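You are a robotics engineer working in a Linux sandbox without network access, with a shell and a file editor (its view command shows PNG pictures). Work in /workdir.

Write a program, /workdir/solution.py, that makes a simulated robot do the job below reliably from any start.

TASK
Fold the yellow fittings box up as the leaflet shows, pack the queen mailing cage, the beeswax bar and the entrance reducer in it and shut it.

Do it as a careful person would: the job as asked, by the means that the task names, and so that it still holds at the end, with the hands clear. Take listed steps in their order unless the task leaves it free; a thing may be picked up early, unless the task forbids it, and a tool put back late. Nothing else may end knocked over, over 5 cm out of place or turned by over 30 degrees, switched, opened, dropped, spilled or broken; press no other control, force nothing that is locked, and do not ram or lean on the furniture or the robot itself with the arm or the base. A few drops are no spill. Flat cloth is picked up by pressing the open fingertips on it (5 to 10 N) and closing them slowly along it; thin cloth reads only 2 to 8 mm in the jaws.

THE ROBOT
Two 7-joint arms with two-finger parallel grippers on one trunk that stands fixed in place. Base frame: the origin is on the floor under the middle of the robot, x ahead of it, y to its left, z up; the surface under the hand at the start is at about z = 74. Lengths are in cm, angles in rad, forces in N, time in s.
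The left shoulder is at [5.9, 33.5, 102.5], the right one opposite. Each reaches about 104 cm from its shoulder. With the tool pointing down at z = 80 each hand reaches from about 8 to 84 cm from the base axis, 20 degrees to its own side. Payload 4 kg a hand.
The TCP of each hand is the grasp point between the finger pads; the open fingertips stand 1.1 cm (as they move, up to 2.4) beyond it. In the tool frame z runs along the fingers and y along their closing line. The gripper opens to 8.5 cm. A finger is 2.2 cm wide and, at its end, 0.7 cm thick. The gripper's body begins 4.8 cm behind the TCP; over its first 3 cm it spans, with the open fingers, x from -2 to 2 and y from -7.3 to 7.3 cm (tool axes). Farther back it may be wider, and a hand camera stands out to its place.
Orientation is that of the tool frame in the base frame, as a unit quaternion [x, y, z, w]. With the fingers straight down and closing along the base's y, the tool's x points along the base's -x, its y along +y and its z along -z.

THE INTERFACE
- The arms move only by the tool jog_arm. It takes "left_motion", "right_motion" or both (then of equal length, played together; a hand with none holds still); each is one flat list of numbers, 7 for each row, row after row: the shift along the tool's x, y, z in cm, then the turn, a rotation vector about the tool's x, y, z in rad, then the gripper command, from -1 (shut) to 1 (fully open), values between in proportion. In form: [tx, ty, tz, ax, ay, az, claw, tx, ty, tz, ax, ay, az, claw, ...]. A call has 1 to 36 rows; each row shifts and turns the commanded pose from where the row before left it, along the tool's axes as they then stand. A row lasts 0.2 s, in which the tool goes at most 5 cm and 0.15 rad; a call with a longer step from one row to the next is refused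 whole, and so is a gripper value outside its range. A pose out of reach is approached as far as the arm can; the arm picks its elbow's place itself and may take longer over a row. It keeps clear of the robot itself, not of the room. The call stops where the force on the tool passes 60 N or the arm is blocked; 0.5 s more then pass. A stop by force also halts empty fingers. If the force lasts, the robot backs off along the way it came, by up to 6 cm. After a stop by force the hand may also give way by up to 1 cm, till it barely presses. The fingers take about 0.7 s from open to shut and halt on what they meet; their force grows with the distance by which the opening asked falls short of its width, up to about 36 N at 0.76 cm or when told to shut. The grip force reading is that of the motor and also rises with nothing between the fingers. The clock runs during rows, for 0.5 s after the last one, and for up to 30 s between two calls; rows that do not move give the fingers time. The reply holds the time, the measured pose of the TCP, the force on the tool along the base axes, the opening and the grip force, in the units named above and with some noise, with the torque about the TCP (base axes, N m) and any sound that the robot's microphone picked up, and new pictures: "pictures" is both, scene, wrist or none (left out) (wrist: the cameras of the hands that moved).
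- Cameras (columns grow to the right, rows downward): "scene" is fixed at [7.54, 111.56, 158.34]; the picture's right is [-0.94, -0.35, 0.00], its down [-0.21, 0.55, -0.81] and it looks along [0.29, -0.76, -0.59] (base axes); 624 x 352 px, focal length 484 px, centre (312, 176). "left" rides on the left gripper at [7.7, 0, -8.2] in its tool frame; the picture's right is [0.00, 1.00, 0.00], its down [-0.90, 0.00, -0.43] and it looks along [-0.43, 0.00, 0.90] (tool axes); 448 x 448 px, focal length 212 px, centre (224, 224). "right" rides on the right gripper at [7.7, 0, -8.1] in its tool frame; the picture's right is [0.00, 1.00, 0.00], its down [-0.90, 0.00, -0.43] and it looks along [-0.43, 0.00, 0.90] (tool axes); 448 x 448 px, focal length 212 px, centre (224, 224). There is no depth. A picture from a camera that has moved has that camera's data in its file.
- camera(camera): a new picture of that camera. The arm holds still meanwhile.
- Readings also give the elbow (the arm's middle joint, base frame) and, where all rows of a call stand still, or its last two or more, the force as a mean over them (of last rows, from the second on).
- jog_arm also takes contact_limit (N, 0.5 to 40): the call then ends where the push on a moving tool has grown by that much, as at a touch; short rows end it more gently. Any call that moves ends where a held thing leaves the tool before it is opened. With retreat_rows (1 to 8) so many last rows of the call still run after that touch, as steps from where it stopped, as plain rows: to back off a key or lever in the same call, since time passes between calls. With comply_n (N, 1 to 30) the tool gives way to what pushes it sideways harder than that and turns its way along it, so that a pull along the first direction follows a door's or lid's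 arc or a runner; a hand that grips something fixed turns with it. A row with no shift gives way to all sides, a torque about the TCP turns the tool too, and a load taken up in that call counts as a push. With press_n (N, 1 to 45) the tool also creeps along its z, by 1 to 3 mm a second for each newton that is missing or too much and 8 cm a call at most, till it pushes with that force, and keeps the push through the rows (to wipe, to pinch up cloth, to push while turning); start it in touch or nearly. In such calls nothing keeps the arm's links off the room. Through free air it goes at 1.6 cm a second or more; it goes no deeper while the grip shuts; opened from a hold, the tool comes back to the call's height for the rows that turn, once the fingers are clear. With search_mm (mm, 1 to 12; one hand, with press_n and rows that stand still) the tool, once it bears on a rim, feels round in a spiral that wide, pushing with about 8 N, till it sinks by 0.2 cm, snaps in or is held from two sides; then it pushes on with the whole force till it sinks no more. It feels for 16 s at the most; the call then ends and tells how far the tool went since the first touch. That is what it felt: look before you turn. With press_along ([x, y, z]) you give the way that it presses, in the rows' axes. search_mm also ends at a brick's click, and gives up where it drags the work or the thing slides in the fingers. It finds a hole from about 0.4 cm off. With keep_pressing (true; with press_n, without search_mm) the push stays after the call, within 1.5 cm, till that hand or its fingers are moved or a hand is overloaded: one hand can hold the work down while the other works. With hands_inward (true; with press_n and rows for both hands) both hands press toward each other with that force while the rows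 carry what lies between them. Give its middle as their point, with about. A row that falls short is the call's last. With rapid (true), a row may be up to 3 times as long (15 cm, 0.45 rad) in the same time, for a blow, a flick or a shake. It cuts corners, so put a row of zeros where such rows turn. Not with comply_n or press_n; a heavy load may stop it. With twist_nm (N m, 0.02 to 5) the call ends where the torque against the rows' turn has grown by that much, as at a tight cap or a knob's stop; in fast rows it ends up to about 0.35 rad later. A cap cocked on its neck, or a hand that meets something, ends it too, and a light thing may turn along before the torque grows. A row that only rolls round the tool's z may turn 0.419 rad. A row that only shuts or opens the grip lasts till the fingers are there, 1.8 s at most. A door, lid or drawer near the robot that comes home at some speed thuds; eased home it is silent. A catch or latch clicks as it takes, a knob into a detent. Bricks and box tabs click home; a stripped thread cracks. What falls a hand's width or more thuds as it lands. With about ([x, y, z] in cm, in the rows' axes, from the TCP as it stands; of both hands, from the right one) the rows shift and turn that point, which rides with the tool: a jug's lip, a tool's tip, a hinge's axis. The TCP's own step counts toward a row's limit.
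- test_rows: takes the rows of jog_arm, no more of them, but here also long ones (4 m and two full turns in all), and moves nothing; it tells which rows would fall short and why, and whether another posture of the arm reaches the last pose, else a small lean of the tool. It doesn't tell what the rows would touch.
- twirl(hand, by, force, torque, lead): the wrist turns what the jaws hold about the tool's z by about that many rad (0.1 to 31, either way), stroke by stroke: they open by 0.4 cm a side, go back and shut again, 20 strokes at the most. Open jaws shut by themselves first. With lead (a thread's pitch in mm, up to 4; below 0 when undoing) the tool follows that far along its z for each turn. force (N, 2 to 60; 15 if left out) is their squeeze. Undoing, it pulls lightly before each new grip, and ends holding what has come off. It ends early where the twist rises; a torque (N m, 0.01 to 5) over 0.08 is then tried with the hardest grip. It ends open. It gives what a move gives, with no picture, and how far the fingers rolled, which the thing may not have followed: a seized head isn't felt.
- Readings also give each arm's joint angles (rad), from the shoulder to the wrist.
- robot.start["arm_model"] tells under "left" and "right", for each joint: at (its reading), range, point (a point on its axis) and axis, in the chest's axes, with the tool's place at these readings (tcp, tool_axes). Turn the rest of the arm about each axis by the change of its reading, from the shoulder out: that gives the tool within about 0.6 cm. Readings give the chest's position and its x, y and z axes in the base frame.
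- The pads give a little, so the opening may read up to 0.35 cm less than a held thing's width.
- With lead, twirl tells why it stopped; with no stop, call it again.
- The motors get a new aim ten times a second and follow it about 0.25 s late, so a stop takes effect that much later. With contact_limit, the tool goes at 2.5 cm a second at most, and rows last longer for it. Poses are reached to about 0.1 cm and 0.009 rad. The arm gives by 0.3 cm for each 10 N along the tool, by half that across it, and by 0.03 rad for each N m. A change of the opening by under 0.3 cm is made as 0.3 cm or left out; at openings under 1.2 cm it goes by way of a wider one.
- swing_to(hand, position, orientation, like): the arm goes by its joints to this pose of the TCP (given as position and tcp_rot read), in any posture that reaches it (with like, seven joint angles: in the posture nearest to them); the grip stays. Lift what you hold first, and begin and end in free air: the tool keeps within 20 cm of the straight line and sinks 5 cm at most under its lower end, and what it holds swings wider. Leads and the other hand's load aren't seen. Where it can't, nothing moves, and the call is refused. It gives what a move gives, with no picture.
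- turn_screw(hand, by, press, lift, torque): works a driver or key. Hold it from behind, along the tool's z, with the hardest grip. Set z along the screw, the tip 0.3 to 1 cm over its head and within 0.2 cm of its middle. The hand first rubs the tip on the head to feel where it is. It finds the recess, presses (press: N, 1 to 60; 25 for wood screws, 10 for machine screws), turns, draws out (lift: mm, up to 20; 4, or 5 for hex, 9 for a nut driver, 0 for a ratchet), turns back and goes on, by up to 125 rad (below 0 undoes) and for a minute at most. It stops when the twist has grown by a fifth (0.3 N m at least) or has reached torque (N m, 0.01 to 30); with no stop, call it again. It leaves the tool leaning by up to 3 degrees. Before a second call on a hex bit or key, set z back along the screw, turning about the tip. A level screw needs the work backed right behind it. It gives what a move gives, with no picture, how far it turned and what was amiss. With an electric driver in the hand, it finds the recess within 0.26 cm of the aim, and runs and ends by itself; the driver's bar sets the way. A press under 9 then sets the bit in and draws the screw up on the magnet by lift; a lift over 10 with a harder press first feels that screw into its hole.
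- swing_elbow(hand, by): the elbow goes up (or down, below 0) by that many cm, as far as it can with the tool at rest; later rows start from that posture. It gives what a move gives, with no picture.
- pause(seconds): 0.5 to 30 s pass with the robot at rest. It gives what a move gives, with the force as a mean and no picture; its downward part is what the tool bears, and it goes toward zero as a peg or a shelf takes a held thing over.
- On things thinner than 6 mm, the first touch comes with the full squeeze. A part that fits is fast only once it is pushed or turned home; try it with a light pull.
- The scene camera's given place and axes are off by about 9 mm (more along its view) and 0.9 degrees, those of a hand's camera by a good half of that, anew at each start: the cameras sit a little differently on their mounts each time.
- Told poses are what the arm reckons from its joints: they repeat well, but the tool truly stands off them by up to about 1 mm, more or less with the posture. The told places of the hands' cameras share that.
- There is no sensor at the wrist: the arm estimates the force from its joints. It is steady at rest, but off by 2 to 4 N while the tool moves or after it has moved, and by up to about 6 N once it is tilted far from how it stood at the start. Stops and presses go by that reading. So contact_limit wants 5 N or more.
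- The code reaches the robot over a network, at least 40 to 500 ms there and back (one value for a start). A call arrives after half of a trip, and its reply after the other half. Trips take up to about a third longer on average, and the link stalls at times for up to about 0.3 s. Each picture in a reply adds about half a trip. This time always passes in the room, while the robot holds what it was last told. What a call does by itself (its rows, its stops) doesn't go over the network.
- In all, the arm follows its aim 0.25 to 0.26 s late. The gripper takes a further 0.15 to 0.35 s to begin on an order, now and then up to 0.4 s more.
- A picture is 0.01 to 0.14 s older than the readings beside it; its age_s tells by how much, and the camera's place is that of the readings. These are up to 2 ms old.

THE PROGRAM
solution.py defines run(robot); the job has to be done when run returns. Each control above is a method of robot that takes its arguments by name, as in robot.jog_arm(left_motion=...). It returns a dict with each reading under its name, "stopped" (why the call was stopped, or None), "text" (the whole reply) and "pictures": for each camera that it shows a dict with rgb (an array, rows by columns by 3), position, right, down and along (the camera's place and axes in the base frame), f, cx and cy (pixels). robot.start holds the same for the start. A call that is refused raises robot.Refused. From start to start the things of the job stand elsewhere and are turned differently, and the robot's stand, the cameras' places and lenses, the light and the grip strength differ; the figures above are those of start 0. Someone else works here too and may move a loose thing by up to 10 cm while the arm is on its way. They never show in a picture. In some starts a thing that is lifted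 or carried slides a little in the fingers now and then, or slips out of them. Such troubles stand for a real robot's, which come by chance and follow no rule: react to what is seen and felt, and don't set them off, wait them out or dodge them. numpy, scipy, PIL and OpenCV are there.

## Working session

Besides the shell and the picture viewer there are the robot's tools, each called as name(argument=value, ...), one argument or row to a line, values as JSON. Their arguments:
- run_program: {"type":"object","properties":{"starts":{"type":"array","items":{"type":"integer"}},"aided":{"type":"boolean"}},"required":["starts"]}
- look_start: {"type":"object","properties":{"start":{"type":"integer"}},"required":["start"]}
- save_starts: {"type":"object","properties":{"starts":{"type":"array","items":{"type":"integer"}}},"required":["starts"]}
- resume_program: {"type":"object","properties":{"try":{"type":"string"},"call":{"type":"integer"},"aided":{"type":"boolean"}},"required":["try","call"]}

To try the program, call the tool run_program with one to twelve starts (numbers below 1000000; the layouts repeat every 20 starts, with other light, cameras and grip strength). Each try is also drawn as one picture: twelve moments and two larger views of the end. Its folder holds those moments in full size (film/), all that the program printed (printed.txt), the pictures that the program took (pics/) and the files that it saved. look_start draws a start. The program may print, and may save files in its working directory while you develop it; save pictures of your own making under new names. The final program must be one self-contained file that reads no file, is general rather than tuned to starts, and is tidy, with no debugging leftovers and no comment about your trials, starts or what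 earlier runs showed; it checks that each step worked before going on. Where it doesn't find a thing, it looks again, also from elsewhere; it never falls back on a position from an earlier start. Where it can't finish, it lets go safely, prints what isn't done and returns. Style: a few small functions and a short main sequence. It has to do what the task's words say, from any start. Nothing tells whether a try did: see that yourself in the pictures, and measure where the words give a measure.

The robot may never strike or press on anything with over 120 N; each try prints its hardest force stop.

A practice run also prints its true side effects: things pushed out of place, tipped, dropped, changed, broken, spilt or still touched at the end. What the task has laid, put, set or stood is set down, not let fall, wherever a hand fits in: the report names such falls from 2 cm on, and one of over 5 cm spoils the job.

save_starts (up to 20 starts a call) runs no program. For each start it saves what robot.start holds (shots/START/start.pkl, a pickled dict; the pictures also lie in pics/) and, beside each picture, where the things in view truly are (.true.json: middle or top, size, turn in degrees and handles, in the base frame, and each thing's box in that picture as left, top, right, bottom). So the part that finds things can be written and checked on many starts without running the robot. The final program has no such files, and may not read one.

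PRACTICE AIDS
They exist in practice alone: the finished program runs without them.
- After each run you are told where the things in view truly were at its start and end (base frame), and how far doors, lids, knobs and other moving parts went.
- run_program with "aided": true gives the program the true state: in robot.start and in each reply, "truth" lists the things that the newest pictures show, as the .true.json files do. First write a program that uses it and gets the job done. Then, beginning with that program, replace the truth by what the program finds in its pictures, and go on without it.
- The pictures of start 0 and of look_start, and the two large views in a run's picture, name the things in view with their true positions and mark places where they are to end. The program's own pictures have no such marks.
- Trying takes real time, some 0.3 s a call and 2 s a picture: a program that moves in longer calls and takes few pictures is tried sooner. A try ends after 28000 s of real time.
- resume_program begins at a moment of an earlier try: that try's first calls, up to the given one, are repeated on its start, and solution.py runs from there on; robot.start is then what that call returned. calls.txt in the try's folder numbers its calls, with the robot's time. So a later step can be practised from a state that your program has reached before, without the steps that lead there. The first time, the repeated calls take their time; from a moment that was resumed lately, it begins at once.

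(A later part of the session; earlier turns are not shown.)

```bash
cd /workdir; cat dev/src/g_rest.py; cat dev/src/h_main.py; cat dev/hook_drop.py; cat dev/mk3
```

```text
# ---------------------------------------------------------------- carrying the things

def look_around(job):
    """Views of the table and of the box from the right hand, one after the other."""
    arm = job.right
    x, y, _ = job.box.place
    for tip, lean in (((44, -8, 17), 0), ((54, -9, 17), -15), ((x + 3, y - 6, 17), 0), ((38, -18, 17), 0),
                      ((54, -20, 17), -15), ((x - 12, y - 8, 20), 0), ((x + 10, y - 8, 20), -10)):
        arm.travel(arm.over(tip, 0, (lean, 0), 8.5), 17)
        yield arm.view()


def grasp_pose(arm, place, z, opening):
    """Across a thing at a place, within the wrist's range, and leaning off the leaflet if the camera faces it."""
    most = np.degrees(np.arctan2(*(place[:2] - arm.shoulder[:2])[::-1])) - 8
    yaw = most - (most - place[2]) % 180
    lean = np.interp(yaw, [-120, -90], [14, 0])
    return arm.over((*place[:2], z), yaw, (lean * cos(yaw), lean * sin(yaw)), opening)


def close_in(job, thing):
    """Bring the open hand over a thing, following it if it has moved. Gives its place and the last view."""
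    arm, place = job.right, thing.place
    for _ in range(4):
        aimed = place
        arm.travel(grasp_pose(arm, aimed, 8, thing.kind.width + 2.2), 9)
        view = arm.view()
        places = [seen.place for seen in job.unpacked(view, thing.kind)]
        if not places:
            raise Trouble("the thing is no longer where it was")
        place = min(places, key=lambda seen: np.linalg.norm((seen - aimed)[:2]))
        if np.linalg.norm((place - aimed)[:2]) < 1.5:
            return place, view
    raise Trouble("the thing keeps moving")


def pick_up(job, thing):
    """Grip a thing where both fingers have room. Gives the poses that bring its middle to a place."""
    arm, kind = job.right, thing.kind
    job.misses.append(thing.place[:2])
    place, view = close_in(job, thing)
    middle, lean = np.array([*place[:2], 0]), arm.aim[4:6].copy()
    yaw = arm.aim[3] + (place[2] - arm.aim[3] + 90) % 180 - 90
    fingers = table_grid((-1.3, 0, 1.3), np.outer([-1, 1], np.add([1.3, 2.2, 3.1], kind.width / 2)).ravel())
    along = max(np.outer([0, 1.2, -1.2, 2.4, -2.4], turn(z=yaw)[:, 0]),
                key=lambda shift: free_table([view], job.box, fingers @ turn(z=yaw).T + middle + shift).sum())
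    arm.move([arm.over(middle + along + [0, 0, 6], yaw, lean, kind.width + 2.2)])
    if arm.move([arm.shifted((0, 0, -5.42))], step=0.5, contact_limit=8):
        raise Trouble("a finger came down on something beside the thing")
    if not any(arm.grip(size - 0.6) > size - 0.4 for size in (kind.width, kind.height, 1.0)):
        raise Trouble("the thing is not between the fingers")
    arm.carrying, opening = True, arm.aim[6]
    job.misses.pop()

    def holding(pose, goal, heading):
        axes = turn(z=heading - yaw)
        return pose(goal + axes @ along, heading, axes[:2, :2] @ lean, opening)

    return holding


def set_down(arm, pose_at):
    if arm.read("grip_width") < arm.aim[6] + 0.2:
        raise Trouble("the thing slipped out of the fingers")
    if not arm.move([pose_at(2)], step=1, contact_limit=8):
        arm.touch(pose_at(-0.2))
    if arm.height() > 1.5:
        arm.rise(7)
        raise Trouble("the thing came down on something else")
    arm.carrying = False
    arm.grip(arm.aim[6] + 1.5)
    arm.rise(9)


def search(job, kind):
    """The palest thing of a kind that is not yet packed."""
    things = []
    for view in look_around(job):
        things += [new for new in job.worth_trying(view, kind)
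                   if all(np.linalg.norm((new.place - old.place)[:2]) > 3 for old in things)]
        if len(things) >= (2 if kind is BAR and not job.filled else 1):
            break
    if not things:
        job.misses.clear()
        raise Trouble("the thing is not to be seen")
    return min(things, key=lambda thing: thing.warmth)


def look_in_lane(job, kind, lane):
    """The thing that a close look shows at a lane of the box, if any, and whether it lies well in it."""
    arm = job.right
    arm.travel(arm.at((lane, -3, 9), -90, opening=8.5), 9)
    for thing in job.unpacked(arm.view(), kind):
        u, v = in_frame(axis_points(thing), job.box.place).T
        if abs(u[1] - lane) < 4 and v[1] > -12:
            return thing, abs(u - lane).max() < 1.1 and abs(v).max() < 6.3
    return None, False


def take_off_wall(job, lane):
    """Feel on both sides of the front wall for a thing that has slipped and leans on it, and lay that on the table."""
    arm = job.right
    for v, z, opening in ((-9.4, 2, 7.5), (-5.3, 3, 5.6)):
        arm.travel(arm.at((lane, v, 11), -90, opening=opening))
        arm.move([arm.at((lane, v, z), -90, opening=opening)], step=1, contact_limit=8)
        if arm.grip(0.8) > 1.4:
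            arm.carrying = True
            arm.travel(arm.at((0, -16, 10), 0, opening=0.8), 10)
            arm.move([arm.at((0, -16, 0.6), 0, opening=0.8)], step=1, contact_limit=10)
            arm.carrying = False
            arm.grip(5.6)
            return job.overview()
        arm.grip(opening)


def lay_in_lane(job, thing, lane):
    arm, holding = job.right, pick_up(job, thing)
    job.tried.add(lane)

    def pose_at(z, v=0.2):
        return holding(arm.at, (lane, v, z), -90)

    hover(job, arm, lambda z: pose_at(z, -16), 4 if in_frame(arm.aim[:2], job.box.place)[1] < -15 else 7)
    arm.travel(pose_at(7), 7)
    set_down(arm, pose_at)


def pack(job, kind, lane):
    """Lay a thing lengthwise in its lane of the box, where it may be already if it has slipped."""
    if lane in job.tried:
        take_off_wall(job, lane)
    thing, packed = look_in_lane(job, kind, lane)
    if not packed:
        lay_in_lane(job, thing or search(job, kind), lane)
        _, packed = look_in_lane(job, kind, lane)
    if packed:
        job.filled.append(lane)
    return packed


# ---------------------------------------------------------------- making room

def in_frame(points, place):
    return (points - place[:2]) @ turn(z=place[2])[:2, :2]


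def axis_points(thing):
    """One end of a thing, its middle and its other end."""
    x, y, heading = thing.place
    return [x, y] + thing.kind.length * np.outer([-0.5, 0, 0.5], [cos(heading), sin(heading)])


def find_blank(job):
    if job.box.find([job.left.view(), job.right.view()]) > 0.5:
        return True
    job.left.travel(job.left.over((*np.random.uniform([40, 10], [52, 28]), 30), 0, opening=8.5), 24)
    return False


def calibrate(job, arm, stations):
    """Look at the blank from several sides, and fit the camera's true place along with the blank's."""
    views = []
    for u, v, z, yaw in stations:
        arm.travel(arm.at((u, v, z), yaw, opening=8.5), 12)
        views.append(arm.view())

    def solids(values):
        for view in views:
            view.mount = values[3:]
        return job.box.solids(values[:3])

    values = fit(views, solids, [*job.box.place, *arm.mount], np.array([9, 9, 9, *[0.6] * 6]), (4, 4, 4, 2, 1, 1))
    if any(found < 0.6 * expected for expected, found in (agreement([view], solids(values)) for view in views)):
        job.box.find(views[-1:])
        raise Trouble("the views of the blank do not agree")
    job.box.place, arm.mount = values[:3], values[3:]
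    return values[:3]


def choose_work_place(job):
    """A place for the box that leaves the hands room before the leaflet and before what stands to the left."""
    job.left.travel(job.left.over((46, 34, 22), 90, opening=8.5), 18)
    views = [job.left.view()]

    def free_up_to(grid, axis):
        blocked = (~free_table(views, job.box, grid)).sum(axis=1 - axis, keepdims=True) > 1
        return np.where(blocked, grid[..., axis], np.inf).min()

    x = np.clip(free_up_to(table_grid(range(42, 66), range(15, 43)), 0) - 21, 37, 44)
    y = np.clip(free_up_to(table_grid(np.arange(35, x + 14), range(54, 72)), 1) - 50, 8, 20)
    return np.array([x, y, 0])


def survey(job):
    """Learn the cameras' true places and how the two arms' told poses differ, and choose the work place."""
    left, right = job.left, job.right
    for arm in (left, right):
        arm.travel(arm.over((*arm.aim[:2], 24), 20 * arm.sign, opening=8.5), 24)
    square = -job.box.place[2]
    place = calibrate(job, left, ((4, 6, 20, square), (4, 24, 17, square + 25), (0, 17, 4, 90), (-4, 10, 14, 180)))
    job.work_place = choose_work_place(job)
    left.travel(left.over((42, place[1] + 32, 22), 90), 22)
    gap = calibrate(job, right, ((4, -16, 16, square - 15), (4, 0, 20, square), (0, -12, 4, -90), (-4, -6, 14, -180)))
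    gap = (gap - place)[:2]
    if np.linalg.norm(gap) > 0.7:
        return False
    right.offset[:2] += gap
    right.aim, job.box.place = right.measured(), place
    return True


def in_the_way(job, points, margin):
    """Which points the blank passes on its way to the work place, or the hand that folds it there."""
    passed = np.zeros(points.shape[:-1], bool)
    for share in np.linspace(0, 1, 12):
        spots = in_frame(points[..., :2], job.box.place + share * (job.work_place - job.box.place))
        passed |= (abs(spots[..., 0]) < 14 + margin) & (spots[..., 1] > -18 - margin - 3 * (share == 1))
    return passed


def put_aside(job, thing, views):
    """Lay a thing on the freest spot of the table."""
    arm, grid = job.right, table_grid(range(24, 76), range(-40, 10))
    free = free_table(views, job.box, grid) & ~in_the_way(job, grid, 2)
    room = cv2.distanceTransform(np.pad(np.uint8(free), 1), cv2.DIST_L2, 5)
    room = cv2.erode(room, np.ones((int(thing.kind.length) - 1, 1)))[1:-1, 1:-1]
    x, y, _ = grid.reshape(-1, 3)[np.argmax(room * (abs(grid[..., 0] - 49) < 17) * (grid[..., 1] > -29))]
    holding = pick_up(job, thing)
    arm.travel(holding(arm.over, (x, y, 4), -10), 4)
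    set_down(arm, lambda z: holding(arm.over, (x, y, z), -10))


def clear_away(job):
    """Put aside what lies on the blank or in its way."""
    views = list(itertools.islice(look_around(job), 4))
    for view, kind in itertools.product(views, (BAR, REDUCER)):
        for thing in job.worth_trying(view, kind):
            if in_the_way(job, axis_points(thing), 2).any():
                put_aside(job, thing, views)
                return False
    return True


def drag(job, poses):
    """Press the fingertips on the blank and draw it toward the work place, a little too far as they slip."""
    box, arms = job.box, (job.left, job.right)
    for arm in arms:
        arm.travel(poses(1.5)[arm])
        arm.touch(poses(-0.5)[arm])
    start, ways = box.place, []
    for share in np.linspace(0, 1.15, 30):
        box.place = start + share * (job.work_place - start)
        ways.append(poses(0))
    box.place = job.work_place
    motions = {arm.side + "_motion": as_motion(ways[0][arm], [way[arm] for way in ways[:1] * 5 + ways]) for arm in arms}
    reading = job.robot.jog_arm(**motions, press_n=15)
    for arm in arms:
        arm.reading = reading
        arm.aim = arm.measured()
    for arm in arms:
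        arm.rise(11)


def slide_blank(job):
    """Bring the blank to the work place with both hands, content with less from round to round."""
    def poses(z):
        return {job.left: job.left.at((3, 22, z), 90, opening=3), job.right: job.right.at((-2, -11, z), -90, opening=3)}

    for leeway in np.linspace(1, 2.5, 8):
        job.left.travel(poses(11)[job.left])
        hover(job, job.right, lambda z: poses(z)[job.right])
        if np.all(np.abs(job.work_place - job.box.place) < leeway * np.array([1.0, 1.5, 3.5])):
            job.overview()
            return True
        drag(job, poses)
    return False


# ---------------------------------------------------------------- the job

class Job:
    def __init__(self, robot):
        self.robot, self.box, self.views, self.work_place = robot, Box(), [], None
        self.tried, self.filled = set(), []  # the lanes that a thing was carried toward, and those that are packed
        self.misses = []  # the places of grasps that failed
        self.left, self.right = Arm(robot, "left", self.box), Arm(robot, "right", self.box)

    def look(self):
        self.views = [self.left.view(), self.right.view()]
        self.box.follow(self.views)

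    def measure(self, *panels):
        return self.box.measure(self.views, *panels)

    def unpacked(self, view, kind):
        """The things of a kind that a view shows on this side of the lid, but for those laid in the box."""
        things = [(thing, *in_frame(thing.place[:2], self.box.place)) for thing in find_things(view, kind, self.box)]
        return [thing for thing, u, v in things if v < 8 and all(np.hypot(u - lane, v) > 3 for lane in self.filled)]

    def worth_trying(self, view, kind):
        """As unpacked, but for those that the hand has twice found not to be there."""
        return [thing for thing in self.unpacked(view, kind)
                if sum(np.linalg.norm(thing.place[:2] - place) < 2.5 for place in self.misses) < 2]

    def overview(self, expected=()):
        """Take both hands off the box and look at it from above, expecting these new angles."""
        if self.right.height() < 4 and self.right.aim[6] < 1.3:
            self.right.grip(3.5)
        self.left.rise(22)
        self.right.rise(11)
        stations = (self.right, (6, -14, 22), 0), (self.left, (2, 21, 22), 18)
        for arm, tip, yaw in stations[::1 if self.right.aim[1] > self.box.place[1] + 8 else -1]:
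            arm.travel(arm.at(tip, yaw - self.box.place[2], opening=8.5), 22)
        self.box.angles.update(expected)
        self.box.flat = "floor"
        self.look()

    def carry_out(self, tries, step, *details):
        """Repeat a step till its own check is passed; after a trouble, let go and begin it anew."""
        trouble = None
        for _ in range(tries):
            try:
                if trouble and self.work_place is not None:
                    self.overview()
                trouble = None
                if step(self, *details):
                    return True
            except (Trouble, self.robot.Refused) as error:
                trouble = error
                print(f"{step.__name__}: {trouble}")
                self.let_go()
        return False

    def let_go(self):
        for arm in (self.left, self.right):
            try:
                arm.let_go()
            except (Trouble, self.robot.Refused) as error:
                print(f"letting go: {error}")


STEPS = [
    ("find the blank", 4, find_blank),
    ("survey the table", 3, survey),
    ("clear the blank's way", 10, clear_away),
    ("slide the blank to the work place", 4, slide_blank),
    ("fold up the near side", 4, fold_side, NEAR),
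    ("fold up the far side", 4, fold_side, FAR),
    ("fold in the front ears", 4, fold_front_ears),
    ("roll the front wall over and seat its tabs", 4, fold_front),
    ("fold in the back ears", 4, fold_back_ears),
    ("raise the back wall", 3, raise_back),
    ("lay the lid back", 3, lay_lid_back),
    ("crease the flap", 3, crease, "flap", (0, 26.75), (0, 1), 270, 108),
    ("crease the far wing", 3, crease, "far wing", (8.2, 20.3), (1, 0), 180, 170),
    ("crease the near wing", 3, crease, "near wing", (-8.2, 20.3), (-1, 0), 0, 170),
    ("stand the lid up", 3, raise_back),
    ("press the front wall home again", 3, firm_front),
    ("pack the queen mailing cage", 8, pack, BAR, -4.6),
    ("pack the beeswax bar", 8, pack, BAR, 4.6),
    ("pack the entrance reducer", 8, pack, REDUCER, 0.0),
    ("shut the lid", 3, shut_lid)]


def run(robot):
    job = Job(robot)
    for number, (_, *step) in enumerate(STEPS):
        if not job.carry_out(*step):
            job.let_go()
            print("Not done: " + "; ".join(name for name, *_ in STEPS[number:]))
            return
    print("The box is folded, packed and shut.")

DROPS={}
def HOOK(job,name):
    if 'pack' in name:
        rng=np.random.default_rng(int(abs(job.robot.start['left_position'][2]*100+job.box.place[0]*1000))+len(name))
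        DROPS['todo']=[(rng.uniform(-12,-1),7,rng.random()<.4) if rng.random()<.85 else (0.2,rng.uniform(2,7),False) for _ in range(NDROP)]
@wrap(globals(),'lay_in_lane')
def _(old,job,thing,lane):
    if not DROPS.get('todo'): return old(job,thing,lane)
    arm,holding=job.right,pick_up(job,thing)
    v,z,moving=DROPS['todo'].pop(); job.tried.add(lane)
    hover(job, arm, lambda z: holding(arm.at,(lane,-16,z),-90), 4 if in_frame(arm.aim[:2], job.box.place)[1] < -15 else 7)
    if moving and z==7:
        arm.rise(7); arm.carrying=False; goal=holding(arm.at,(lane,.2,7),-90); rows=in_steps(arm.aim,[goal],3.3)
        k=int(np.clip((v+16)/3.3-.5,0,4))
        for r in rows[k:]: r[6]+=1.5
        arm.reading=arm.robot.jog_arm(right_motion=as_motion(arm.aim,rows)); arm.aim=rows[-1]; arm.aim=arm.measured()
    else:
        arm.travel(holding(arm.at,(lane,v,7),-90),7)
        if z<7: arm.move([holding(arm.at,(lane,v,z),-90)],step=1)
        arm.carrying=False; arm.grip(arm.aim[6]+1.5)
    raise Trouble('drop %.1f %.1f %d'%(v,z,moving))
def where(job,lane,fresh=True):
    K=job.robot.truth; s=''
    for n in K:
        if n[:3] in ('que','bee','ent') and (K[n]['n']==job.robot.n or not fresh):
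            u,v=in_frame(np.array(K[n]['centre'][:2]),job.box.place)
            if abs(u-lane)<4.2 and v>-16: s+=' %s(%.1f %.1f z%.1f a%.0f t%.0f)'%(n[0],u-lane,v,K[n]['centre'][2]-74,(K[n]['yaw']-job.box.place[2])%180-90,K[n]['tilt'])
    return s
@wrap(globals(),'take_off_wall')
def _(old,job,lane):
    job.line+=' WALL['+where(job,lane,False); n=job.robot.k; old(job,lane); job.line+=' caught]' if job.robot.k>n else ']'
@wrap(globals(),'look_in_lane')
def _(old,job,kind,lane):
    job.robot.fresh=[]; t,ok=old(job,kind,lane)
    job.line+=' LANE[%s |%s]'%('none' if t is None else '%.1f %.1f %s'%(*(in_frame(t.place[:2],job.box.place)-[lane,0]),'ok' if ok else 'off'),where(job,lane))
    return t,ok
NDROP=2
#!/bin/bash
# mk3 [first] [last] [verbose panels] [state file]: dev build with logging; "mk3 final" builds the clean one
cd /workdir/dev/src; cat a_head.py b_model.py c_box.py d_arm.py f_steps.py g_rest.py h_main.py | grep -v "DEBUG" > /workdir/solution.py
if [ "$1" != final ]; then cat z_dev.py >> /workdir/solution.py
echo "FIRST=${1:-None}; LAST=${2:-None}; VERBOSE=${3:-None}" >> /workdir/solution.py
[ -n "$4" ] && python3 -c "print('STATE=',open('/workdir/$4','rb').read())" >> /workdir/solution.py; fi
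python3 -m py_compile /workdir/solution.py
```

```bash
cd /workdir; cat dev/src/d_arm.py; cat dev/src/z_dev.py; cat runs/069*/log.txt | tail -30
```

```text
# ---------------------------------------------------------------- the arms

DOWN = np.diag([-1.0, 1.0, -1.0])
WRIST = 33.3
SWIVEL = {"left": -0.8, "right": -0.35}


def attitude(yaw, lean_x, lean_y):
    return turn(-lean_y, lean_x) @ turn(z=yaw) @ DOWN


def finger_length(opening):
    """How far the fingertips stand beyond the TCP."""
    return np.interp(opening, [2.1, 4.24, 6.44, 7.5, 8.52], [2.39, 2.23, 1.76, 1.45, 1.07])


def in_steps(start, way, step, twist=8.0):
    """The poses of the rows that lead from start through the poses of a way."""
    rows = []
    for goal in way:
        change = goal - start
        angle = abs(change[3]) + np.hypot(*change[4:6])
        count = int(max(np.linalg.norm(change[:3]) / step, angle / twist)) + 1
        rows += [np.append((start + change * k / count)[:6], goal[6]) for k in range(1, count + 1)]
        start = goal
    return rows


def as_motion(start, rows):
    """Poses as the flat list of steps that jog_arm takes."""
    motion = []
    for row in rows:
        axes = attitude(*start[3:6])
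        motion += [*axes.T @ (row - start)[:3],
                   *Rotation.from_matrix(axes.T @ attitude(*row[3:6])).as_rotvec(),
                   np.clip(row[6] / 4.26 - 1, -1, 1)]
        start = row
    return [float(value) for value in motion]


class Arm:
    def __init__(self, robot, side, box):
        self.robot, self.side, self.box = robot, side, box
        self.sign = 1 if side == "left" else -1
        self.shoulder = np.add(robot.start["arm_model"][side]["point"][1], robot.start["chest position"])
        self.reading, self.carrying, self.clicks = robot.start, False, 0
        self.mount, self.offset = np.zeros(6), np.zeros(3)  # the errors of its camera's place and of its told poses
        roll = np.degrees(self.read("joint angles")[6])
        self.aim = np.array([0, 0, 0, self.sign * (160 - roll), 0, 0, self.read("grip_width")])
        self.aim = self.measured()

    def read(self, name):
        return np.array(self.reading[f"{self.side}_{name}"])

    def view(self):
        picture = self.robot.camera(camera=self.side)["pictures"][self.side]
        return View({**picture, "position": picture["position"] - self.offset}, self.read("grip_width"), self.mount)

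    def measured(self):
        """The pose that the hand has, with the opening last asked for."""
        axes = Rotation.from_quat(self.read("tcp_rot")).as_matrix()
        lean = -np.degrees(axes[:2, 2]) / np.sinc(np.arccos(min(1, -axes[2, 2])) / np.pi)
        rest = attitude(self.aim[3], *lean).T @ axes
        yaw = self.aim[3] - np.degrees(np.arctan2(rest[1, 0], rest[0, 0]))
        return np.array([*self.read("position") - self.offset, yaw, *lean, self.aim[6]])

    def height(self):
        """The fingertips' height over the table."""
        pose = self.measured()
        return pose[2] + attitude(*pose[3:6])[2, 2] * finger_length(self.read("grip_width")) - TABLE

    def over(self, tip, yaw, lean=(0, 0), opening=0.0, off=(0, 0)):
        """The pose that brings the point off of the fingertips to tip, given in the base frame.

        The hand leans a little more or less where its wrist would be too near to the
        shoulder or too far from it.
        """
        tip, lean = np.add(tip, [0, 0, TABLE]), np.array(lean, float)
        for _ in range(3):
            arm = tip - WRIST * attitude(0, *lean)[:, 2] - self.shoulder
            span = np.linalg.norm(arm)
            excess = span - np.clip(span, 25.5, 71.5)
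            lean -= np.degrees(excess / WRIST) * arm[:2] / np.linalg.norm(arm[:2])
        tcp = tip - attitude(yaw, *lean) @ [*off, finger_length(opening)]
        return np.array([*tcp, yaw, *lean, opening])

    def at(self, tip, yaw, lean=(0, 0), opening=0.0, off=(0, 0)):
        """As over, but in the box frame."""
        x, y, heading = self.box.place
        axes = turn(z=heading)
        return self.over(axes @ tip + [x, y, 0], yaw + heading, axes[:2, :2] @ lean, opening, off)

    def move(self, way, step=4.0, twist=8.0, **options):
        """Go through the poses of a way. Tells whether a touch that was asked for ended it."""
        rows = in_steps(self.aim, way, step, twist)
        while rows:
            motion = {self.side + "_motion": as_motion(self.aim, rows[:36])}
            self.reading = self.robot.jog_arm(**motion, **options)
            self.clicks += self.reading["text"].count("click")
            why = self.reading["stopped"] or re.search(r".*out of reach.*|$", self.reading["text"])[0]
            done = int(re.search(r"row (\d+)|$", why)[1] or 36)
            self.aim, rows = rows[:done][-1], rows[done:]
            if "as was asked" in why:
                self.aim = np.append(self.measured()[:3], self.aim[3:])
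                return True
            if why or "press_n" in options:
                goal, self.aim = self.aim, self.measured()
            if re.search(r"short by 0\.[0-5] cm and 0\.0", why):
                continue
            if "held thing left" in why and not self.carrying:
                rows = in_steps(self.aim, [goal] + rows, step, twist)
            elif why:
                raise Trouble(why)
        return False

    def shifted(self, shift=(0, 0, 0), opening=None):
        return np.array([*self.aim[:3] + shift, *self.aim[3:6], self.aim[6] if opening is None else opening])

    def grip(self, opening):
        self.move([self.shifted(opening=opening)] * 5)
        return self.read("grip_width")

    def touch(self, goal):
        return self.move([goal], step=0.25, contact_limit=5)

    def press(self, force):
        """Press straight down, and keep pressing till the hand moves again."""
        down = [float(value) for value in -attitude(*self.aim[3:6])[2]]
        self.move([self.aim] * 8, press_n=force, keep_pressing=True, press_along=down)

    def rise(self, height):
        """Lift the fingertips straight up to at least that height, easing off a press first."""
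        for _ in range(2):
            up = height - self.height()
            if up > 0.5:
                self.aim = self.measured()
                tip = self.aim[:3] + attitude(*self.aim[3:6])[:, 2] * finger_length(self.aim[6])
                top = self.over((*tip[:2], height), self.aim[3], self.aim[4:6], self.aim[6])
                self.move([self.shifted((0, 0, min(up, z))) for z in (0.5, 1.0, 2.0)] + [top])
                self.aim = self.measured()

    def relax(self):
        """Swing the elbow back to its usual side, where it is clear of the other arm and of the room."""
        joints = self.read("joint angles")
        missing = SWIVEL[self.side] - joints[2]
        if abs(missing) > 0.3 and not self.carrying:
            joints[2] = np.clip(joints[2] + 2 * missing, -3, 3)
            self.reading = self.robot.swing_to(hand=self.side, position=self.read("position").tolist(),
                                               orientation=self.read("tcp_rot").tolist(), like=joints.tolist())
            self.aim = self.measured()

    def let_go(self):
        """Put down what the hand holds, open it a little and draw it back, unwinding a wrist that is at its end."""
        self.aim, holding = self.measured(), self.carrying and self.read("grip_width") > self.aim[6] + 0.2
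        self.carrying = False
        if holding:
            self.touch(self.shifted((0, 0, -self.height())))
        roll, back = self.read("joint angles")[6], np.zeros(7)
        back[3] = self.sign * np.degrees(roll - np.clip(roll, -2.8, 2.8))
        if self.height() < 15:
            self.grip(min(self.read("grip_width") + 1.5, 8.5))
            back[:3] = -8 * attitude(*self.aim[3:6])[:, 2]
        self.move([self.aim + share * back for share in (0.12, 0.25, 1)], step=1)

    def travel(self, goal, height=11.0):
        """Go up to a clear height, across, and down to goal."""
        self.rise(height)
        above = goal.copy()
        above[2] = max(goal[2], TABLE + height + finger_length(goal[6]))
        self.move([above])
        if height > 10:
            self.relax()
        if np.linalg.norm(goal - self.aim) > 0.15 and self.move([goal], step=1, contact_limit=12):
            raise Trouble(f"the {self.side} hand met something on its way down")
        for allowed in (0.2, 0.25, 0.5):
            error = self.measured() - goal
            if np.linalg.norm(error[:3]) < allowed and np.linalg.norm(error[3:6]) < 6 * allowed:
                self.aim[:3] += error[:3] / 2
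                return
            self.aim = self.measured()
            self.move([goal])
        raise Trouble(f"the {self.side} hand does not get to its place")




import pickle, time, sys, traceback
np.set_printoptions(precision=2, suppress=True, linewidth=200)
def log(*a):
    with open('log.txt','a') as f: print(*a,file=f)
print=(lambda P:lambda *a,**k:P(*a,**k) if k else (P(*a),log('  !!',*a)))(print)
TRUE={'left side':'near side','right side':'far side','left front ear':'near front ear','right front ear':'far front ear','left back ear':'near back ear','right back ear':'far back ear','front wall':'front wall','wall top':'wall top','inner wall':'inner wall','back wall':'back wall','lid':'lid','lid flap':'flap','left lid wing':'near wing','right lid wing':'far wing'}
def short(n): return ''.join(w[0] for w in n.split()).upper() if ' ' in n else n.upper()[:3]
def true_state(truths):
    T={}
    for t in truths: T[t['name'].replace('yellow fittings box','').strip() or 'box']=t
    A=[];B=[]
    for n,q in (('box',(0,0)),('back wall',(0,7.65)),('front wall',(0,-7.65)),('left side',(-8.65,0)),('right side',(8.65,0))):
        if n in T: A.append(q); B.append(T[n]['centre' if n=='box' else 'pivot'][:2])
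    place=None
    if len(A)>2:
        A=np.array(A,float);B=np.array(B); a=A-A.mean(0); c=B-B.mean(0); yaw=np.degrees(np.arctan2((a[:,0]*c[:,1]-a[:,1]*c[:,0]).sum(),(a*c).sum()))
        place=np.array([*(B.mean(0)-turn(z=yaw)[:2,:2]@A.mean(0)),yaw])
    return place,{TRUE[n]:T[n]['now'] for n in T if n in TRUE},T
class Spy:
    def __init__(s,robot): s._r=robot; s.start=robot.start; s.Refused=robot.Refused; s.n=0; s.truth={}; s.fresh=[]; s.elbow=99; s.t=0; s.k=0
    def __getattr__(s,name):
        def call(**k):
            verbose=VERBOSE and VERBOSE[0] in JOB.stage
            if verbose and name=='jog_arm': k['pictures']='both'
            r=getattr(s._r,name)(**k); s.n+=1; s.t=r.get('time_s',s.t); box=JOB.box
            for t in r.get('truth') or []:
                o=s.truth.get(t['name'])
                if o and t['name'][:3] not in ('yel','que','bee','ent') and np.linalg.norm(np.subtract(o['centre'],t['centre']))>.09: log('   %d NUDGE'%s.n,t['name'],np.subtract(t['centre'],o['centre']),'since',o['n'])
                t['n']=s.n; s.truth[t['name']]=t; s.fresh.append(t)
            if name=='jog_arm' and box.place is not None:
                h='left' if 'left_motion' in k else 'right'; Q=Rotation.from_quat(r[h+'_tcp_rot']).as_matrix(); B=turn(z=box.place[2])
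                tip=B.T@(r[h+'_position']+Q[:,2]*finger_length(r[h+'_grip_width'])-[*box.place[:2],74])
                line='%d %s %s tip %s F %s w %.2f %s'%(s.n,sys._getframe(2).f_code.co_name,h[0],tip,np.round(B.T@r[h+'_force']),r[h+'_grip_width'],'touch' if r['stopped'] else '')
                if verbose:
                    p,a,_=true_state(r.get('truth') or []); log('     ',line,'' if p is None else B[:2,:2].T@(p-box.place)[:2],' '.join('%s=%.0f'%(short(n),v) for n,v in a.items() if n in VERBOSE))
                with open('moves.txt','a') as f: print(line,r[h+'_elbow'],r[h+'_joint angles'],file=f)
                s.elbow=min(s.elbow,r['right_elbow'][1]+38)
                if r['stopped'] and 'as was asked' not in r['stopped'] and 'held thing' not in r['stopped']: log('   %d STOP'%s.n,r['stopped'][:200])
                if 'heard' in r['text']: log('   %d'%s.n,re.search('heard.*',r['text'])[0])
            return r
        return call
def wrap(owner,name):
    def deco(f):
        old=owner[name] if isinstance(owner,dict) else getattr(owner,name); new=lambda *a,**k:f(old,*a,**k)
        owner.__setitem__(name,new) if isinstance(owner,dict) else setattr(owner,name,new)
    return deco
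def dump(kind,views,**k):
    R=JOB.robot; R.k+=1; b=JOB.box
    pickle.dump(dict(kind=kind,stage=JOB.stage,pics=[{**v.picture,'rgb':cv2.imencode('.png',v.picture['rgb'])[1]} for v in views],opening=[v.opening for v in views],mounts=[v.mount for v in views],truth=R.fresh,known=dict(R.truth),place=b.place,angles=dict(b.angles),flat=b.flat,n=R.n,**k),open('d%03d.pkl'%R.k,'wb'))
@wrap(View,'__init__')
def _(old,s,p,o,*a): old(s,p,o,*a); s.opening=o
@wrap(Box,'settle')
def _(old,s,*a,**k): q=old(s,*a,**k); s.q=q if len(a)>1 else max(q,getattr(s,'q',0)); return q
@wrap(Box,'find')
def _(old,s,views): q=old(s,views); log('   wide search',s.place,'q %.2f'%q); return q
@wrap(Box,'follow')
def _(old,s,views):
    R=JOB.robot; dump('look',views); was=s.place; s.q=0
    try: old(s,views)
    finally:
        P=true_state(R.fresh)[0]; e=np.zeros(3) if P is None or s.flat=='lid' else s.place-P; JOB.err.append(e)
        if (abs(e)>[.3,.3,.8]).any() or s.q<.5: log('  %d look%d'%(R.n,R.k),s.place,'moved',s.place-was,'err',e,'q %.2f'%s.q)
@wrap(Job,'look')
def _(old,s): s.robot.fresh=[]; old(s)
@wrap(Box,'measure')
def _(old,s,views,*panels):
    R=JOB.robot; r=old(s,views,*panels); A=true_state(R.fresh)[1]
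    JOB.line+=' '+','.join('%s=%.0f'%(short(p),s.angles[p])+('/%.0f'%A[p] if p in A else '') for p in panels)+'(%d q%.2f)'%(R.k,s.q); return r
@wrap(globals(),'find_things')
def _(old,view,kind,box):
    ts=old(view,kind,box); K=JOB.robot.truth
    if not hasattr(view,'dumped'): dump('find',[view]); view.dumped=JOB.robot.k
    JOB.line+=' %d:'%view.dumped
    for t in ts:
        e,n=min([(np.hypot(*(t.place[:2]-K[n]['centre'][:2])),n) for n in K if n[:3] in ('que','bee','ent')] or [(99,'?')])
        JOB.line+=n[0]+('%.1f'%e if e<1 else '!%.0f,%.0f'%tuple(t.place[:2]))
    return ts
@wrap(globals(),'drag')
def _(old,job,poses): JOB.line+=' '+str(np.round(job.box.place-job.work_place,1)); old(job,poses)
@wrap(globals(),'fit')
def _(old,views,*a):
    x=old(views,*a)
    if len(views)>2: dump('survey',views); P=true_state(JOB.robot.fresh)[0]; log('   calib',x[:3],'err',None if P is None else x[:3]-P,x[3:],[round(float(f/e),2) for e,f in (agreement([v],a[0](x)) for v in views)])
    return x
def run(robot):
    global JOB
    job=JOB=Job(Spy(robot)); R=job.robot; job.err=[np.zeros(3)]; job.stage=''; on=FIRST is None
    if not on:
        st=pickle.loads(STATE); job.box.place,job.box.angles,job.left.mount,job.right.mount,job.work_place,job.filled,job.right.offset=st; job.right.aim=job.right.measured()
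    for name,tries,step,*details in STEPS:
        on|=FIRST is not None and FIRST in name
        if not on: continue
        pickle.dump((job.box.place,job.box.angles,job.left.mount,job.right.mount,job.work_place,job.filled,job.right.offset),open('state_%d.pk'%R.n,'wb'))
        def traced(j,*d):
            j.line=''; j.stage=name; n=R.n; r='TROUBLE'; R.elbow=99
            try: r=step(j,*d); return r
            finally: log('%d %s:%s%s%s'%(n,name[:22],j.line,'' if r is not False and r!='TROUBLE' and r else ' => %s'%r,' ELBOW %.0f'%R.elbow if R.elbow<-3 else ''))
        traced.__name__=step.__name__; job.stage=name
        if 'HOOK' in globals(): HOOK(job,name)
        if not job.carry_out(tries,traced,*details): job.let_go(); log('FAILED',name); break
        if step is survey: log('   work',job.work_place,job.right.offset)
        if LAST and LAST in name: break
    else: log('DONE')
    log('t %.0f'%R.t,'rms',np.sqrt(np.mean(np.square(job.err),0)))
0 pack the queen mailing: 1: LANE[none |] 2:q0.5b0.4 3:q0.3b0.3 => TROUBLE
  !! pack: drop -4.5 7.0 0
28 pack the queen mailing: WALL[ q(1.1 -3.4 z3.5 a1 t37) caught] 7: LANE[none |] 8:q0.2b0.4 9:q0.4 => TROUBLE
  !! pack: drop -8.8 7.0 0
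78 pack the queen mailing: WALL[ q(0.1 -9.6 z4.0 a0 t60) caught] 13: LANE[none |] 14:q0.3b0.4 15:q0.4 17:q0.1 LANE[0.2 0.4 ok | q(0.2 0.3 z1.3 a-1 t0)]
118 pack the beeswax bar: 18:q0.3 LANE[none |] 19:b0.4 20:b0.4 => TROUBLE
  !! pack: stopped in row 1 (right hand): the held thing left the tool; the commanded pose is now the measured one
139 pack the beeswax bar: WALL[] 22:q0.3 LANE[none |] 23:b0.4 24:b0.4 => TROUBLE
  !! pack: drop 0.2 5.7 0
180 pack the beeswax bar: WALL[ b(0.0 -0.2 z1.2 a2 t0)] 27:q0.4b0.3 LANE[0.3 0.1 ok | b(0.1 -0.2 z1.2 a2 t0)]
  211 look31 [36.8  19.49 -0.35] moved [ 0.12 -0.34  0.5 ] err [ 0.02 -0.13  0.35] q 0.49
194 pack the entrance redu: 28: LANE[none |] 29:e0.4 30:e0.3 => TROUBLE
  !! pack: drop 0.2 5.5 0
225 pack the entrance redu: WALL[ e(0.0 -0.5 z1.2 a1 t0)] 33:e0.2 LANE[0.2 -0.5 ok | e(0.0 -0.5 z1.2 a1 t0)]
239 shut the lid: BW=23,LID=13/10(35 q0.59) BW=86/87,LID=94/93(36 q0.93) NW=83/89(36 q0.93) FW=67/89(36 q0.93) ELBOW -8
DONE
t 1638 rms [0.03 0.15 0.21]
```

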